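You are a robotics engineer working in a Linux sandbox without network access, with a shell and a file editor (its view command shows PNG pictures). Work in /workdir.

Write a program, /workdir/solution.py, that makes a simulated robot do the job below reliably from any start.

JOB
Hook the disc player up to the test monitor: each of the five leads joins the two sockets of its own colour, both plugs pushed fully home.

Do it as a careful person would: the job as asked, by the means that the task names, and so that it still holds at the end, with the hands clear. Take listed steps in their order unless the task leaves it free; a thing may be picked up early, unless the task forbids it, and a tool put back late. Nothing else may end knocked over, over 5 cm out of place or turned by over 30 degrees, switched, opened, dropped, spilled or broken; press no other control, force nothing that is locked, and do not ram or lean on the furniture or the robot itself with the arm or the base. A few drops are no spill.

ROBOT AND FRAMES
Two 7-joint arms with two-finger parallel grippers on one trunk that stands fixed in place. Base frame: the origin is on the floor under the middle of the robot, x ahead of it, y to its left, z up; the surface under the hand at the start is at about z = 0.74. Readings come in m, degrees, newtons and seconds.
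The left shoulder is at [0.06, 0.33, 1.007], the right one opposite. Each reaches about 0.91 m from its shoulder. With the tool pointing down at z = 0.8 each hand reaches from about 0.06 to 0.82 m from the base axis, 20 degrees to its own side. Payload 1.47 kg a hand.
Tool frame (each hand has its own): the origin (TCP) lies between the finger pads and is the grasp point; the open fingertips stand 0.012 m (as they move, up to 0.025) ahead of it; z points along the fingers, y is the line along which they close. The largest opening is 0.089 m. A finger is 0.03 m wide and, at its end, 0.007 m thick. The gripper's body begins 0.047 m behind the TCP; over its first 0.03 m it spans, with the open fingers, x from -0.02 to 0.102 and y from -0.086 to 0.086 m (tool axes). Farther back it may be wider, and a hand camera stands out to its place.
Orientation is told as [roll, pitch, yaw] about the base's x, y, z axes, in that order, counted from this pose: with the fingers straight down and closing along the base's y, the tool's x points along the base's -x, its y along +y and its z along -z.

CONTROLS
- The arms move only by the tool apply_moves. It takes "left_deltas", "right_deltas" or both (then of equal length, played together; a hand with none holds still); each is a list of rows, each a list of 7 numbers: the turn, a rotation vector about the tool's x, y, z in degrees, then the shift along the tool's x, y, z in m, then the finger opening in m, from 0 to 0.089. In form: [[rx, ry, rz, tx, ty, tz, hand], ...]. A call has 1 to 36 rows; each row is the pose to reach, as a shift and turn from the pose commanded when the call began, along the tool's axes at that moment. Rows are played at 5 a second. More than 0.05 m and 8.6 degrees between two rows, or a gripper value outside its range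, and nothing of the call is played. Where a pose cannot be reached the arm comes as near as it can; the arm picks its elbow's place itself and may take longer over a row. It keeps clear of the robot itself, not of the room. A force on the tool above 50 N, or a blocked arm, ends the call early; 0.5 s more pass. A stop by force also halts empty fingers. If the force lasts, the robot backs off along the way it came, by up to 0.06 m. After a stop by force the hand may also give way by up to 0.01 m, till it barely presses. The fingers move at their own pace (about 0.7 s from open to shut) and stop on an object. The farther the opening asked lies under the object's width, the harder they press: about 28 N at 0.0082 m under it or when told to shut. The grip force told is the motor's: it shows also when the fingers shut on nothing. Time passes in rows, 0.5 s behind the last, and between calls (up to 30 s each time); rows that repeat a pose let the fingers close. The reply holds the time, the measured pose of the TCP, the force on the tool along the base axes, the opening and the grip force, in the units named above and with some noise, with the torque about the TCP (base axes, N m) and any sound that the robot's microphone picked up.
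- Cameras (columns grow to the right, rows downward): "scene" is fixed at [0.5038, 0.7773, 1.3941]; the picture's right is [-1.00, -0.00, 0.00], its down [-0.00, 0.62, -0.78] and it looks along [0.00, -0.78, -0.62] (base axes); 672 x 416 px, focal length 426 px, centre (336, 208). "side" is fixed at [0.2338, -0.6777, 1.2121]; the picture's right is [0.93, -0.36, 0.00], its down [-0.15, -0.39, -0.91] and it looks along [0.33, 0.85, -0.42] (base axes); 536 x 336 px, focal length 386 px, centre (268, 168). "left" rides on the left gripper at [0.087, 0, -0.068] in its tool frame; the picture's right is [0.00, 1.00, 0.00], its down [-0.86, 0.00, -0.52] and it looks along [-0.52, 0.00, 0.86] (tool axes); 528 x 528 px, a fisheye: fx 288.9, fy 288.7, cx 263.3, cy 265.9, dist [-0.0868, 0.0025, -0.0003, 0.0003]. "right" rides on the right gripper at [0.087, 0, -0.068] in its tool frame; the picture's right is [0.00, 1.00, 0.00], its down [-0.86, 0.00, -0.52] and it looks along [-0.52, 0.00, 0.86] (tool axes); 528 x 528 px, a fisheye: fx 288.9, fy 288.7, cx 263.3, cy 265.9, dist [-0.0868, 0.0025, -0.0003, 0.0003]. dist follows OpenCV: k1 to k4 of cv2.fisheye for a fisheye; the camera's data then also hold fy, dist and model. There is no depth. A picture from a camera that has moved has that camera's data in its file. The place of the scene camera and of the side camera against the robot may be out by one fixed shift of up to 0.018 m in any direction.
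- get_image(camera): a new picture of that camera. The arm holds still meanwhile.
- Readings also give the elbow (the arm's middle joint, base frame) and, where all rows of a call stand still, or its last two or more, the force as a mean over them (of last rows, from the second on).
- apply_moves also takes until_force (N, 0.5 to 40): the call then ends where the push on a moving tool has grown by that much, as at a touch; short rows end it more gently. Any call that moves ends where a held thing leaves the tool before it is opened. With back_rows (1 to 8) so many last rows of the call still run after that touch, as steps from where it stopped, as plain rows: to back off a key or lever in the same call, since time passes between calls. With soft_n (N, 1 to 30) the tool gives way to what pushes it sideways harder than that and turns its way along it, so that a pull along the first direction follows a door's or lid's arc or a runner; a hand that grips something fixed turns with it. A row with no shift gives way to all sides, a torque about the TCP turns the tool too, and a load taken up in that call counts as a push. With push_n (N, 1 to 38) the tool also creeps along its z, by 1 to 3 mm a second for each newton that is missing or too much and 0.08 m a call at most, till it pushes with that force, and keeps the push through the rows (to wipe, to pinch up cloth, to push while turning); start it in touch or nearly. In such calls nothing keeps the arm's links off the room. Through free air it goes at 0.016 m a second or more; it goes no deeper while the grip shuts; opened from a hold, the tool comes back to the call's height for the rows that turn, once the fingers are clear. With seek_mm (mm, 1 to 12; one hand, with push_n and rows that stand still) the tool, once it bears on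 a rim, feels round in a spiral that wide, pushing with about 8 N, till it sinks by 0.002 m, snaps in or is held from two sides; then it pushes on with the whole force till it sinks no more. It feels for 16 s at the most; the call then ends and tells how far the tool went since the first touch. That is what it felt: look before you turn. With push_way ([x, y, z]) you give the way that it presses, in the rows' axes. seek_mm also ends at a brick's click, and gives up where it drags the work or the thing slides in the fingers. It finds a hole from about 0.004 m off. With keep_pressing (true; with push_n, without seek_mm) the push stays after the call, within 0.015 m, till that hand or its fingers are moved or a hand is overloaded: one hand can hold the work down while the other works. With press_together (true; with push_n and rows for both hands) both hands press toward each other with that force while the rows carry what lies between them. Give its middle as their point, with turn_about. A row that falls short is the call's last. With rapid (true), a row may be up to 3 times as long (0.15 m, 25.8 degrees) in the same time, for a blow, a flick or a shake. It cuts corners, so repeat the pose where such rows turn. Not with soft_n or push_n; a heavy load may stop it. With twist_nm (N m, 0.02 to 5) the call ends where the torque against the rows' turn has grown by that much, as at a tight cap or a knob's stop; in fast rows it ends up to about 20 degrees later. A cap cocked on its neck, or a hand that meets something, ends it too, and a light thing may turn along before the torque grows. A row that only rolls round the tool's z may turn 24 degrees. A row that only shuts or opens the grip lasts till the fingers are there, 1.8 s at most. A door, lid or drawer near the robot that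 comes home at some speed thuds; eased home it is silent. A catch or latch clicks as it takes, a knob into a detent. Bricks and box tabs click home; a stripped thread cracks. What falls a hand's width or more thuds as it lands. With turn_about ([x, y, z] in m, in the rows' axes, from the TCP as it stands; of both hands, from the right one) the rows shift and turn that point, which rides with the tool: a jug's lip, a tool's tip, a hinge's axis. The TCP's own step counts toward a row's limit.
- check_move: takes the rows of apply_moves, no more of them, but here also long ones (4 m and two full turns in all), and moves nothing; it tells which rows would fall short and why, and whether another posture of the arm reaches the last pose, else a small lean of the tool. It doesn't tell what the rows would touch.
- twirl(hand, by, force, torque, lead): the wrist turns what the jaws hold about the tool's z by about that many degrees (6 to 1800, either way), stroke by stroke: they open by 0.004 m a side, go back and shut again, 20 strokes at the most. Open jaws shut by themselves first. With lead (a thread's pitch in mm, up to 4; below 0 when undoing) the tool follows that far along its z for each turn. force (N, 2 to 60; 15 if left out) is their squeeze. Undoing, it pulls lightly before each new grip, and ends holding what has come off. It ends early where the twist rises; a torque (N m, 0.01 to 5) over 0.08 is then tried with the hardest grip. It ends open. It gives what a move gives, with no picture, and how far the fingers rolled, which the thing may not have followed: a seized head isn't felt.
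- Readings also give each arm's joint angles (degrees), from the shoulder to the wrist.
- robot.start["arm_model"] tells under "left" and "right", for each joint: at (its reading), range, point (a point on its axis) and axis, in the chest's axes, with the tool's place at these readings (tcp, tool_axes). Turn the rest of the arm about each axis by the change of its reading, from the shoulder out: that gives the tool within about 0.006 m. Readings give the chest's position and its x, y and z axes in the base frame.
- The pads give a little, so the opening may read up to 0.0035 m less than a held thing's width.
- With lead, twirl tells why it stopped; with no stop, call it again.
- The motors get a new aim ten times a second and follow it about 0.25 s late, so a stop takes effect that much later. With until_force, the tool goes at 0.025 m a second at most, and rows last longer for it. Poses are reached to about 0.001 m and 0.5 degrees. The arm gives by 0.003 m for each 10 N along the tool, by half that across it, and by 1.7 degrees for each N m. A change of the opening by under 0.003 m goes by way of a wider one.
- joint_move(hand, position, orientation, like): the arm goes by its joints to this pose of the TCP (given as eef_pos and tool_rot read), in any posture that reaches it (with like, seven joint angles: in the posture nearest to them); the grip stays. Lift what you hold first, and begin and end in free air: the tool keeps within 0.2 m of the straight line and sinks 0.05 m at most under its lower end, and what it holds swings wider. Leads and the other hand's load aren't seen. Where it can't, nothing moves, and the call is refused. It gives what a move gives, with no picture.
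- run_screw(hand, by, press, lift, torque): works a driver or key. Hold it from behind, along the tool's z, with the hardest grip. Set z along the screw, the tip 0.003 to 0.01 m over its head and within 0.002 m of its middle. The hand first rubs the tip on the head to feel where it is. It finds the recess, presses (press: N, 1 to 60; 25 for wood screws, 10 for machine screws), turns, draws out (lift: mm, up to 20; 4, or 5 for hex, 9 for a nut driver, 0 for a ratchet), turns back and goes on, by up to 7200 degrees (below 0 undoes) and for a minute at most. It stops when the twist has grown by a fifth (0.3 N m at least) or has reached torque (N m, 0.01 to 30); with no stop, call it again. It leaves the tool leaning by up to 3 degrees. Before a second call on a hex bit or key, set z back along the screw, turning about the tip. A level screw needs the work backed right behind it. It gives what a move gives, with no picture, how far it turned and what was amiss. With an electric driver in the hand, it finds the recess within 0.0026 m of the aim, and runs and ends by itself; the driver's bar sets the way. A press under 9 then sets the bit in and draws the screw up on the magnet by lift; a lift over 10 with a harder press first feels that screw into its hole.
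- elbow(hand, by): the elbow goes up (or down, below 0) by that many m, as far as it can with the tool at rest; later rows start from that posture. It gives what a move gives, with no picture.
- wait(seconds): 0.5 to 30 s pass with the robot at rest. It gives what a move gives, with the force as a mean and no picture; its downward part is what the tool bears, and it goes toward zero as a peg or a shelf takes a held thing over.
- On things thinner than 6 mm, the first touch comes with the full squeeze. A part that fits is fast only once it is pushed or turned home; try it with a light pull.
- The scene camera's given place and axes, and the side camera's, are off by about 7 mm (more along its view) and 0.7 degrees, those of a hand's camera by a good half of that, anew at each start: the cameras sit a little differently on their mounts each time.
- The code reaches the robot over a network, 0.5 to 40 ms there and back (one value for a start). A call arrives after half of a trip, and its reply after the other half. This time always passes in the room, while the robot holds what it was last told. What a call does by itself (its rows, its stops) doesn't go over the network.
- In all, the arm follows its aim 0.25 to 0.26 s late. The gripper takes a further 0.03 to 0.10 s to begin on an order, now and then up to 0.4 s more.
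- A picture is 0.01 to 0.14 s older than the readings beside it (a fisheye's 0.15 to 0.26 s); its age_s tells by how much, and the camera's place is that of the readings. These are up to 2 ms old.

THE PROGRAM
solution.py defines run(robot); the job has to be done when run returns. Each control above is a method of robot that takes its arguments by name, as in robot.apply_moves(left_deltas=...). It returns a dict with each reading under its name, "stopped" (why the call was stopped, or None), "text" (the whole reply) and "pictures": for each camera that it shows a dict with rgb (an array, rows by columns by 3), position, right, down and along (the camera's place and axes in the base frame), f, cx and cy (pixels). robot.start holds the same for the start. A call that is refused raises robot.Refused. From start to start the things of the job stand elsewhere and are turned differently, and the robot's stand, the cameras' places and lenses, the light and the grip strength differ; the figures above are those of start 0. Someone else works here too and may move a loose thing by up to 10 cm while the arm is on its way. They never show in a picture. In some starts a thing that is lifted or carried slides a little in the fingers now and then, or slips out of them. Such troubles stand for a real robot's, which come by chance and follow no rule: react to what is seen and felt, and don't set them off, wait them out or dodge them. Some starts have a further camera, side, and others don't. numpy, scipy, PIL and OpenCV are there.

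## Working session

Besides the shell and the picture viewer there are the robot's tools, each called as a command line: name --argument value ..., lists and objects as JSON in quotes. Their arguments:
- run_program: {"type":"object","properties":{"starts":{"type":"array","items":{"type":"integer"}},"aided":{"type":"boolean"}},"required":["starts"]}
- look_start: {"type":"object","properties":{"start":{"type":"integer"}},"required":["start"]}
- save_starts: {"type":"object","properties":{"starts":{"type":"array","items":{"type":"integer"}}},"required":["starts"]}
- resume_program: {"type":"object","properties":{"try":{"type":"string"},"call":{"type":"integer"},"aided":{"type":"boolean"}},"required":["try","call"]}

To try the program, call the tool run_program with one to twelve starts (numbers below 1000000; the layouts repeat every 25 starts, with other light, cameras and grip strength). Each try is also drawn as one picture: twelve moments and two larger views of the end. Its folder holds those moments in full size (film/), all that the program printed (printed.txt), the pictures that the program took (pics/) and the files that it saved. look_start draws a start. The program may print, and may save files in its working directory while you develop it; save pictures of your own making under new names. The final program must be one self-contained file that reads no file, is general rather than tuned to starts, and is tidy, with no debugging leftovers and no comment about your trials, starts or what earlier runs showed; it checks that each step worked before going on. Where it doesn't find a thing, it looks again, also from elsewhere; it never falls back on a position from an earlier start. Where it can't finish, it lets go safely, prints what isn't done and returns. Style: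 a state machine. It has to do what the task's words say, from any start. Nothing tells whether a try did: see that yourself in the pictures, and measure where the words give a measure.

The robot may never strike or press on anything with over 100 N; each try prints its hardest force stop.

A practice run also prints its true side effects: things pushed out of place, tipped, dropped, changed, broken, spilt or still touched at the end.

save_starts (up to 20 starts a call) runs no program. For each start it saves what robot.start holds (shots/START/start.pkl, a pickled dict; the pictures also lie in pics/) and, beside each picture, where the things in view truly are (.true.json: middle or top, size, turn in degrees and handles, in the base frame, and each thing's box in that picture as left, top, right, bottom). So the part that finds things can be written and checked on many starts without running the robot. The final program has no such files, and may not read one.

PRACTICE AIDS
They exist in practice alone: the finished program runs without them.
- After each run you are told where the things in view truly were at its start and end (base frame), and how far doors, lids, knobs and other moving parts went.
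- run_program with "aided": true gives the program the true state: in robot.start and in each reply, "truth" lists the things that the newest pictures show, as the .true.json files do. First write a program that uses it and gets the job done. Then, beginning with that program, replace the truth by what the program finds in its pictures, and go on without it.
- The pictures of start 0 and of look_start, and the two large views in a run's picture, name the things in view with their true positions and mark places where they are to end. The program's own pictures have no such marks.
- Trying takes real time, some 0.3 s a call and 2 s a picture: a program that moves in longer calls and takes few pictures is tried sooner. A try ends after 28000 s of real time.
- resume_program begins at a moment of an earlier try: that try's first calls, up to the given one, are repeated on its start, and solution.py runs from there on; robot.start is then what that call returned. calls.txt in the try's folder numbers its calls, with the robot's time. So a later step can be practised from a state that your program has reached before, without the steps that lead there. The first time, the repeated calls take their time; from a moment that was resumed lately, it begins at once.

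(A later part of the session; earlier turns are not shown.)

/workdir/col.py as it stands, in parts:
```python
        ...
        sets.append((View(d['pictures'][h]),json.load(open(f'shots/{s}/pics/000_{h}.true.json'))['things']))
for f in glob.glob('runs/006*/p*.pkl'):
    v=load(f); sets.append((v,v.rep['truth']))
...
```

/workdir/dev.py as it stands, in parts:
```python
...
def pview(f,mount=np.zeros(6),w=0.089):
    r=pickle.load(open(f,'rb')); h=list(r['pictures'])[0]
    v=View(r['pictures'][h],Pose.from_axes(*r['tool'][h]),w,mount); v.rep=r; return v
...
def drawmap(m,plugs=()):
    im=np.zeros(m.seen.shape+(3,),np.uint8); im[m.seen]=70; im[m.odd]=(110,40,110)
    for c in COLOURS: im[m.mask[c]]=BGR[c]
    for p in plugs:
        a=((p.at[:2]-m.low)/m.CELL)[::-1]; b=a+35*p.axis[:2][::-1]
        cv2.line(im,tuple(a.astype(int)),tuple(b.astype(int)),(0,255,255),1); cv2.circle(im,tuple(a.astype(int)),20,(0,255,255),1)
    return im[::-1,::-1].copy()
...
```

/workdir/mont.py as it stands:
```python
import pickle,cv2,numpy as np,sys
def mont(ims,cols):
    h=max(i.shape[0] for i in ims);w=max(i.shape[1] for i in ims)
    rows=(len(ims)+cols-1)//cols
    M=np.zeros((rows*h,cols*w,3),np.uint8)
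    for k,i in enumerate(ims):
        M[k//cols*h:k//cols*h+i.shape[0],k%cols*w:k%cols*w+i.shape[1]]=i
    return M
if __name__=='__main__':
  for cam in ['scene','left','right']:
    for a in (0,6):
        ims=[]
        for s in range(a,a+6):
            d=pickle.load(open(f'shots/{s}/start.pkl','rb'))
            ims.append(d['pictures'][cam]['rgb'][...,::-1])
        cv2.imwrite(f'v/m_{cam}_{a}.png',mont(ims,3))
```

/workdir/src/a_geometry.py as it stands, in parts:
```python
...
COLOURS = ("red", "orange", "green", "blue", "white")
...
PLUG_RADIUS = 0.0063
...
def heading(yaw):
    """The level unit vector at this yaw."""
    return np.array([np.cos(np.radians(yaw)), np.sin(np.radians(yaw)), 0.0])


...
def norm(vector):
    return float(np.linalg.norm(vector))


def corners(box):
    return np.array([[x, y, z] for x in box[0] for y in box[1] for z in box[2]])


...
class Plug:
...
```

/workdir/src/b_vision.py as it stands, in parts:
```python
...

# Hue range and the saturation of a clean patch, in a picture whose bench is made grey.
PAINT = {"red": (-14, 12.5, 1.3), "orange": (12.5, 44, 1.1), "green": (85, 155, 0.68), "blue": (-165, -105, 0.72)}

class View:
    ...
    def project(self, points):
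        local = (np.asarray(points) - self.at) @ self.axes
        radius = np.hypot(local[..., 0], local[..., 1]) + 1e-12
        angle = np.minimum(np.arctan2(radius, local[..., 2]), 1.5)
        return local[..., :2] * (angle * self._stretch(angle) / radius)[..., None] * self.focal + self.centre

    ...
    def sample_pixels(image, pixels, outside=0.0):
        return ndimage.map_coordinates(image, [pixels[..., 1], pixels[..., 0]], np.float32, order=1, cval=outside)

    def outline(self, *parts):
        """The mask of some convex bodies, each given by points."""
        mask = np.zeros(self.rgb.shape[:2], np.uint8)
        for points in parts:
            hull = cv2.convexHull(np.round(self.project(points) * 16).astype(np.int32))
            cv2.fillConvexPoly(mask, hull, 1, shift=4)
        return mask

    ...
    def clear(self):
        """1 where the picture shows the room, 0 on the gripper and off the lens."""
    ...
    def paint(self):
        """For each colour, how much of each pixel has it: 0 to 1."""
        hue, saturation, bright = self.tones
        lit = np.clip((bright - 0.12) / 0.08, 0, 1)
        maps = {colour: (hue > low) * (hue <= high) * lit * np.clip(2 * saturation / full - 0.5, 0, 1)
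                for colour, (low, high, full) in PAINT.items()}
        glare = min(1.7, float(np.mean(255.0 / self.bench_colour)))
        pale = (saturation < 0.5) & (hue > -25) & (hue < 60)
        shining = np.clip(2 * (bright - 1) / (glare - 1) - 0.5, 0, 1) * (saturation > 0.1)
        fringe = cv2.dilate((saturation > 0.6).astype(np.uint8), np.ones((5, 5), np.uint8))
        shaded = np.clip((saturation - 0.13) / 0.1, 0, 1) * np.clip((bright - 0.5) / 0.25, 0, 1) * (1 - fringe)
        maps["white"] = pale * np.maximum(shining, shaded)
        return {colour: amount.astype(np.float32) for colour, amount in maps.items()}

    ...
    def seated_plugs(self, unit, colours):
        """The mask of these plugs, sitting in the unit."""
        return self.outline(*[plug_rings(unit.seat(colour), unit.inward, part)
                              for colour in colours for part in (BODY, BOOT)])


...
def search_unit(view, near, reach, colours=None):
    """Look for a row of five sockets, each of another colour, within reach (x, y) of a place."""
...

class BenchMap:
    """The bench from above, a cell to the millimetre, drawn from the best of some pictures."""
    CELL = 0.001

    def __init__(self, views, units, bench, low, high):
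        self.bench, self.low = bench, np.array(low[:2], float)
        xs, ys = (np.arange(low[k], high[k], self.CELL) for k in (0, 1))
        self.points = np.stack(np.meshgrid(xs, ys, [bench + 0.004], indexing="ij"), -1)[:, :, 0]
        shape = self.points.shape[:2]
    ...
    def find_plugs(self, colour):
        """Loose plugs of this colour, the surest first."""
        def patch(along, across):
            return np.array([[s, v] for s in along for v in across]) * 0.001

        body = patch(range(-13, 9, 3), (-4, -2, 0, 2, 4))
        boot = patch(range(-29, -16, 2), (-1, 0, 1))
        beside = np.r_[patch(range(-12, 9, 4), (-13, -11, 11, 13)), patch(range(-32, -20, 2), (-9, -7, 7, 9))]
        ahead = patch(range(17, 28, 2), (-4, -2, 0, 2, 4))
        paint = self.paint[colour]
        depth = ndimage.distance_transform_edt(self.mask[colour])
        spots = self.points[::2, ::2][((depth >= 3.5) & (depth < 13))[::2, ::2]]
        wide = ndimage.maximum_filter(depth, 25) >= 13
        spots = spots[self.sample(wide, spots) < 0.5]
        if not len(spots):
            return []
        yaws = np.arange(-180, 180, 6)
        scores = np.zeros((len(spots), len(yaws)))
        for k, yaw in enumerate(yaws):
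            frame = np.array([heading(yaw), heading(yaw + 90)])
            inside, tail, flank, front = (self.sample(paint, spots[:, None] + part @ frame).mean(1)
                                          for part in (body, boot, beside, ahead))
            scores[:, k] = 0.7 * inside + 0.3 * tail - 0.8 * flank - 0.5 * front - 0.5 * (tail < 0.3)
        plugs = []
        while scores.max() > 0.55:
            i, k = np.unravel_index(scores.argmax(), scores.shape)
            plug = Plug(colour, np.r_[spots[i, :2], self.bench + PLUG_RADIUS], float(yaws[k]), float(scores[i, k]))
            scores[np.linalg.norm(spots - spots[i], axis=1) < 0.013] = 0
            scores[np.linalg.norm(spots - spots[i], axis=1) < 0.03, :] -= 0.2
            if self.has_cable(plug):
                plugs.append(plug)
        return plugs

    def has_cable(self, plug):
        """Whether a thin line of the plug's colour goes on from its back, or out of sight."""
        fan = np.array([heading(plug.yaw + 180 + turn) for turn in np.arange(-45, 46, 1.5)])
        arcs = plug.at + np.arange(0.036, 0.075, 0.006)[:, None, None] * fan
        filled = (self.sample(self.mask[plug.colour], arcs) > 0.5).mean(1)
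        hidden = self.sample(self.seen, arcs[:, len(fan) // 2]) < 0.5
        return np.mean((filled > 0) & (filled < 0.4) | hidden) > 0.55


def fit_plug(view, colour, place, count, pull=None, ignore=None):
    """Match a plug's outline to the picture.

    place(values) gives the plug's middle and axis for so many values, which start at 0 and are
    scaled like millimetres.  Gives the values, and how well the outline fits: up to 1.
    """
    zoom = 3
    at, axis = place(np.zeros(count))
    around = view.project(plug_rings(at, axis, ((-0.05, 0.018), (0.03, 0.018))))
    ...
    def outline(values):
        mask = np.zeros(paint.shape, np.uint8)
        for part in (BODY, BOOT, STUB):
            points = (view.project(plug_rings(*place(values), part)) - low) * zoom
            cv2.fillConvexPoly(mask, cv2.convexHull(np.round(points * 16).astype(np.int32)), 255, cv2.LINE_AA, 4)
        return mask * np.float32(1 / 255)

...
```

View /workdir/v/a.png

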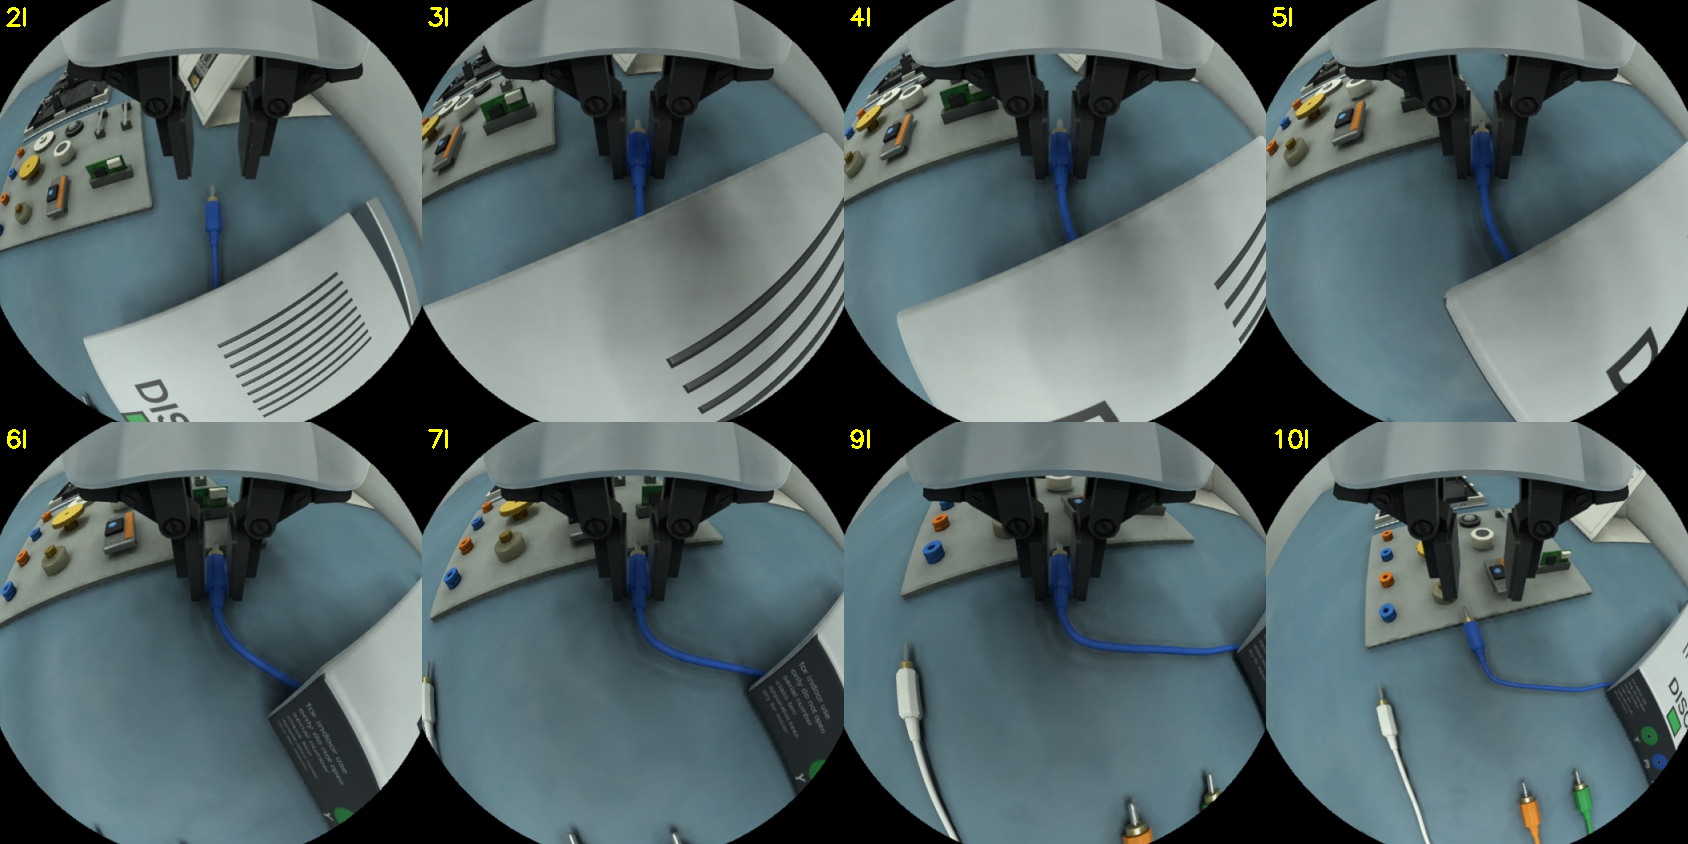

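```bash
cd /workdir; python3 - <<'E'
import re
s=open('src/b_vision.py').read()
s=s.replace('''# Hue range and the saturation of a clean patch, in a picture whose bench is made grey.
PAINT = {"red": (-14, 12.5, 1.3), "orange": (12.5, 44, 1.1), "green": (85, 155, 0.68), "blue": (-165, -105, 0.72)}''',
'''# Hue range, and the saturation on a lead's edge, in a picture whose bench is made grey.
PAINT = {"red": (-14, 12.5, 0.62), "orange": (12.5, 44, 0.68), "green": (85, 155, 0.27), "blue": (-165, -105, 0.34)}''')
s=s.replace('''np.clip(2 * saturation / full - 0.5, 0, 1)
                for colour, (low, high, full) in PAINT.items()}''','''np.clip(saturation / edge - 0.5, 0, 1)
                for colour, (low, high, edge) in PAINT.items()}''')
a=s.index('class BenchMap:'); b=s.index('def fit_plug(')
s=s[:a]+'''def patch(along, across):
    """A grid of points in the frame of a plug or a cable, given in millimetres."""
    return np.array([[s, v] for s in along for v in across]) * 0.001


def laid_out(points, at, yaw):
    return np.asarray(at)[..., None, :] + points @ np.array([heading(yaw), heading(yaw + 90)])


class BenchMap:
    """The bench from above, a cell to the millimetre, drawn from the nearest of some pictures."""
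    CELL = 0.001

    def __init__(self, views, units, bench, low, high):
        self.bench, self.low = bench, np.array(low[:2], float)
        xs, ys = (np.arange(low[k], high[k], self.CELL) for k in (0, 1))
        self.points = np.stack(np.meshgrid(xs, ys, [bench + 0.004], indexing="ij"), -1)[:, :, 0]
        shape = self.points.shape[:2]
        self.paint = {colour: np.zeros(shape, np.float32) for colour in COLOURS}
        taken = np.zeros(shape, bool)
        nearest = np.full(shape, np.inf)
        for view in views:
            pixels = view.project(self.points)
            distance = np.linalg.norm(self.points - view.at, axis=-1)
            use = (view.sample_pixels(self.bench_shown(view, units), pixels) > 0.99) & (distance < nearest)
            nearest[use] = distance[use]
            for colour in COLOURS:
                self.paint[colour][use] = view.sample_pixels(view.paint[colour], pixels[use])
            _, saturation, bright = view.tones
            taken[use] = view.sample_pixels((saturation > 0.2) | (bright < 0.3), pixels[use]) > 0.5
        self.seen = np.isfinite(nearest)
        taken = ndimage.binary_closing(taken | (self.paint["white"] > 0.5), iterations=2)
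        self.bulky = self.distance_to(self.distance_to(~taken) > 0.017) < 0.027
        self.mask = {colour: self.without_specks((self.paint[colour] > 0.5) & ~self.bulky) for colour in COLOURS}

    @staticmethod
    def bench_shown(view, units):
        shown = view.clear.copy()
        for unit in units:
            shown &= 1 - view.seated_plugs(unit, unit.plugged)
            for box in unit.boxes:
                for left in np.linspace(*box[1], 10, endpoint=False):
                    slab = (box[0], (left, left + np.ptp(box[1]) / 10), box[2])
                    shown &= 1 - view.outline(unit.centre + corners(slab) @ unit.frame)
        return shown

    @staticmethod
    def without_specks(mask, least=25):
        labels, _ = ndimage.label(mask, np.ones((3, 3)))
        return mask & (np.bincount(labels.ravel())[labels] >= least)

    def distance_to(self, mask):
        return np.minimum(cv2.distanceTransform((~mask).astype(np.uint8), cv2.DIST_L2, 5), 1000) * self.CELL

    def sample(self, image, points, outside=0.0):
        cells = (np.asarray(points)[..., :2] - self.low) / self.CELL
        return ndimage.map_coordinates(image, [cells[..., 0], cells[..., 1]], np.float32, order=1, cval=outside)

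    def others(self, colour):
        """Where the other leads lie."""
        return np.any([mask for name, mask in self.mask.items() if name != colour], axis=0)

    def find_plugs(self, colour):
        """Loose plugs of this colour, the surest first."""
        body = patch(range(-13, 9, 3), (-4, -2, 0, 2, 4))
        boot = patch(range(-29, -16, 2), (-1, 0, 1))
        beside = np.r_[patch(range(-12, 9, 4), (-13, -11, 11, 13)), patch(range(-32, -20, 2), (-9, -7, 7, 9))]
        ahead = patch(range(17, 28, 2), (-4, -2, 0, 2, 4))
        paint = self.paint[colour]
        spots = self.points[::2, ::2][self.distance_to(~self.mask[colour])[::2, ::2] >= 0.004]
        if not len(spots):
            return []
        yaws = np.arange(-180, 180, 6)
        scores = np.zeros((len(spots), len(yaws)))
        for k, yaw in enumerate(yaws):
            inside, tail, flank, front = (self.sample(paint, laid_out(part, spots, yaw)).mean(1)
                                          for part in (body, boot, beside, ahead))
            scores[:, k] = 0.7 * inside + 0.3 * tail - 0.8 * flank - 0.5 * front - 0.5 * (tail < 0.3)
        plugs = []
        while scores.max() > 0.6:
            i, k = np.unravel_index(scores.argmax(), scores.shape)
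            plug = Plug(colour, np.r_[spots[i, :2], self.bench + PLUG_RADIUS], float(yaws[k]), float(scores[i, k]))
            scores[np.linalg.norm(spots - spots[i], axis=1) < 0.02] = 0
            if self.has_cable(plug):
                plugs.append(plug)
        return plugs

    def has_cable(self, plug):
        """Whether a thin line of the plug's colour goes on from its back, or under a unit."""
        fan = np.array([heading(plug.yaw + 180 + turn) for turn in np.arange(-45, 46, 1.5)])
        arcs = plug.at + np.arange(0.030, 0.075, 0.005)[:, None, None] * fan
        filled = (self.sample(self.mask[plug.colour], arcs) > 0.5).mean(1)
        hidden = self.sample(self.seen, arcs[:, len(fan) // 2]) < 0.5
        return np.mean((filled > 0) & (filled < 0.3) | hidden) > 0.55


'''+s[b:]
open('src/b_vision.py','w').write(s)
s=open('dev.py').read()
s=s.replace('im[m.odd]','im[m.bulky]')
open('dev.py','w').write(s)
E
cat > t1.py <<'E'
from dev import *
ims=[]
for d in sorted(glob.glob('runs/006*')):
    V=[pview(f) for f in sorted(glob.glob(d+'/p00*.pkl'))]
    U=[search_unit(V[0],np.array([0.7,0.25,0.773]),(0.1,0.12)),search_unit(V[3],np.array([0.7,-0.05,0.773]),(0.1,0.16))]
    if None in U: print(d,'none',U); U=[u for u in U if u]
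    U[-1].has_screen=True
    t=time.time()
    m=BenchMap(V[:2],U,0.74,(0.25,-0.55),(0.85,0.62)); t2=time.time()-t
    P=[p for c in COLOURS for p in m.find_plugs(c)]; t3=time.time()-t
    tr={(o['name'],tuple(o['centre'])) for v in V for o in v.rep['truth'] if o['name'].endswith(' plug')}
    e=[min(norm(p.at-c) for n,c in tr if n.startswith(p.colour)) for p in P]
    print(d[-3:],len(P),'true',sorted(round(p.score,2) for p,x in zip(P,e) if x<0.012)[:3],'false',[(p.colour,p.at[:2].round(2).tolist(),round(p.score,2)) for p,x in zip(P,e) if x>=0.012],'t %.1f %.1f'%(t2,t3))
    im=drawmap(m,P);cv2.putText(im,d[-3:],(10,40),0,1.5,(0,255,255),2);ims.append(cv2.resize(im,None,fx=.55,fy=.55,interpolation=cv2.INTER_AREA))
cv2.imwrite('v/a.png',mont(ims,3))
E
python3 t1.py
```

```text
102 11 true [0.94, 0.98, 0.99] false [('white', [0.5, -0.21], 0.64)] t 1.4 2.2
103 10 true [0.93, 0.97, 0.98] false [('white', [0.8, 0.51], 0.64)] t 1.4 2.3
runs/006_start106 none [None, Unit(centre=array([ 0.704, -0.142,  0.773]), yaw=np.float64(-1.5), colours=('red', 'blue', 'orange', 'green', 'white'), has_screen=False, plugged=set())]
106 12 true [0.95, 0.96, 0.97] false [('green', [0.62, 0.11], 1.0), ('green', [0.65, -0.3], 0.62), ('blue', [0.63, 0.2], 0.99), ('white', [0.72, 0.08], 0.64)] t 1.1 2.1
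110 12 true [0.95, 0.96, 0.99] false [('white', [0.84, 0.47], 0.8), ('white', [0.76, 0.47], 0.65)] t 1.2 2.4
runs/006_start111 none [None, Unit(centre=array([0.696, 0.082, 0.773]), yaw=np.float64(-4.5), colours=('red', 'blue', 'orange', 'green', 'white'), has_screen=False, plugged=set())]
111 10 true [0.96, 0.97, 0.98] false [('blue', [0.64, -0.06], 0.97)] t 1.1 2.1
112 13 true [0.97, 0.98, 0.98] false [('white', [0.84, 0.61], 0.78), ('white', [0.84, 0.48], 0.66), ('white', [0.84, 0.59], 0.61)] t 1.1 2.6
114 14 true [0.94, 0.94, 0.99] false [('white', [0.49, -0.26], 0.98), ('white', [0.51, -0.54], 0.74), ('white', [0.4, -0.54], 0.74), ('white', [0.8, -0.53], 0.63), ('white', [0.63, -0.53], 0.62)] t 1.4 4.3
116 12 true [0.93, 0.96, 0.96] false [('white', [0.49, 0.61], 0.79), ('white', [0.65, 0.62], 0.7)] t 1.2 2.2
118 12 true [0.97, 0.98, 0.98] false [('white', [0.84, 0.61], 0.67), ('white', [0.79, 0.6], 0.63)] t 1.5 3.3
119 10 true [0.94, 0.97, 0.97] false [] t 1.4 2.2
121 11 true [0.89, 0.96, 0.97] false [('white', [0.78, -0.55], 0.67)] t 0.9 1.6
124 10 true [0.94, 0.97, 0.97] false [] t 0.9 1.6
```

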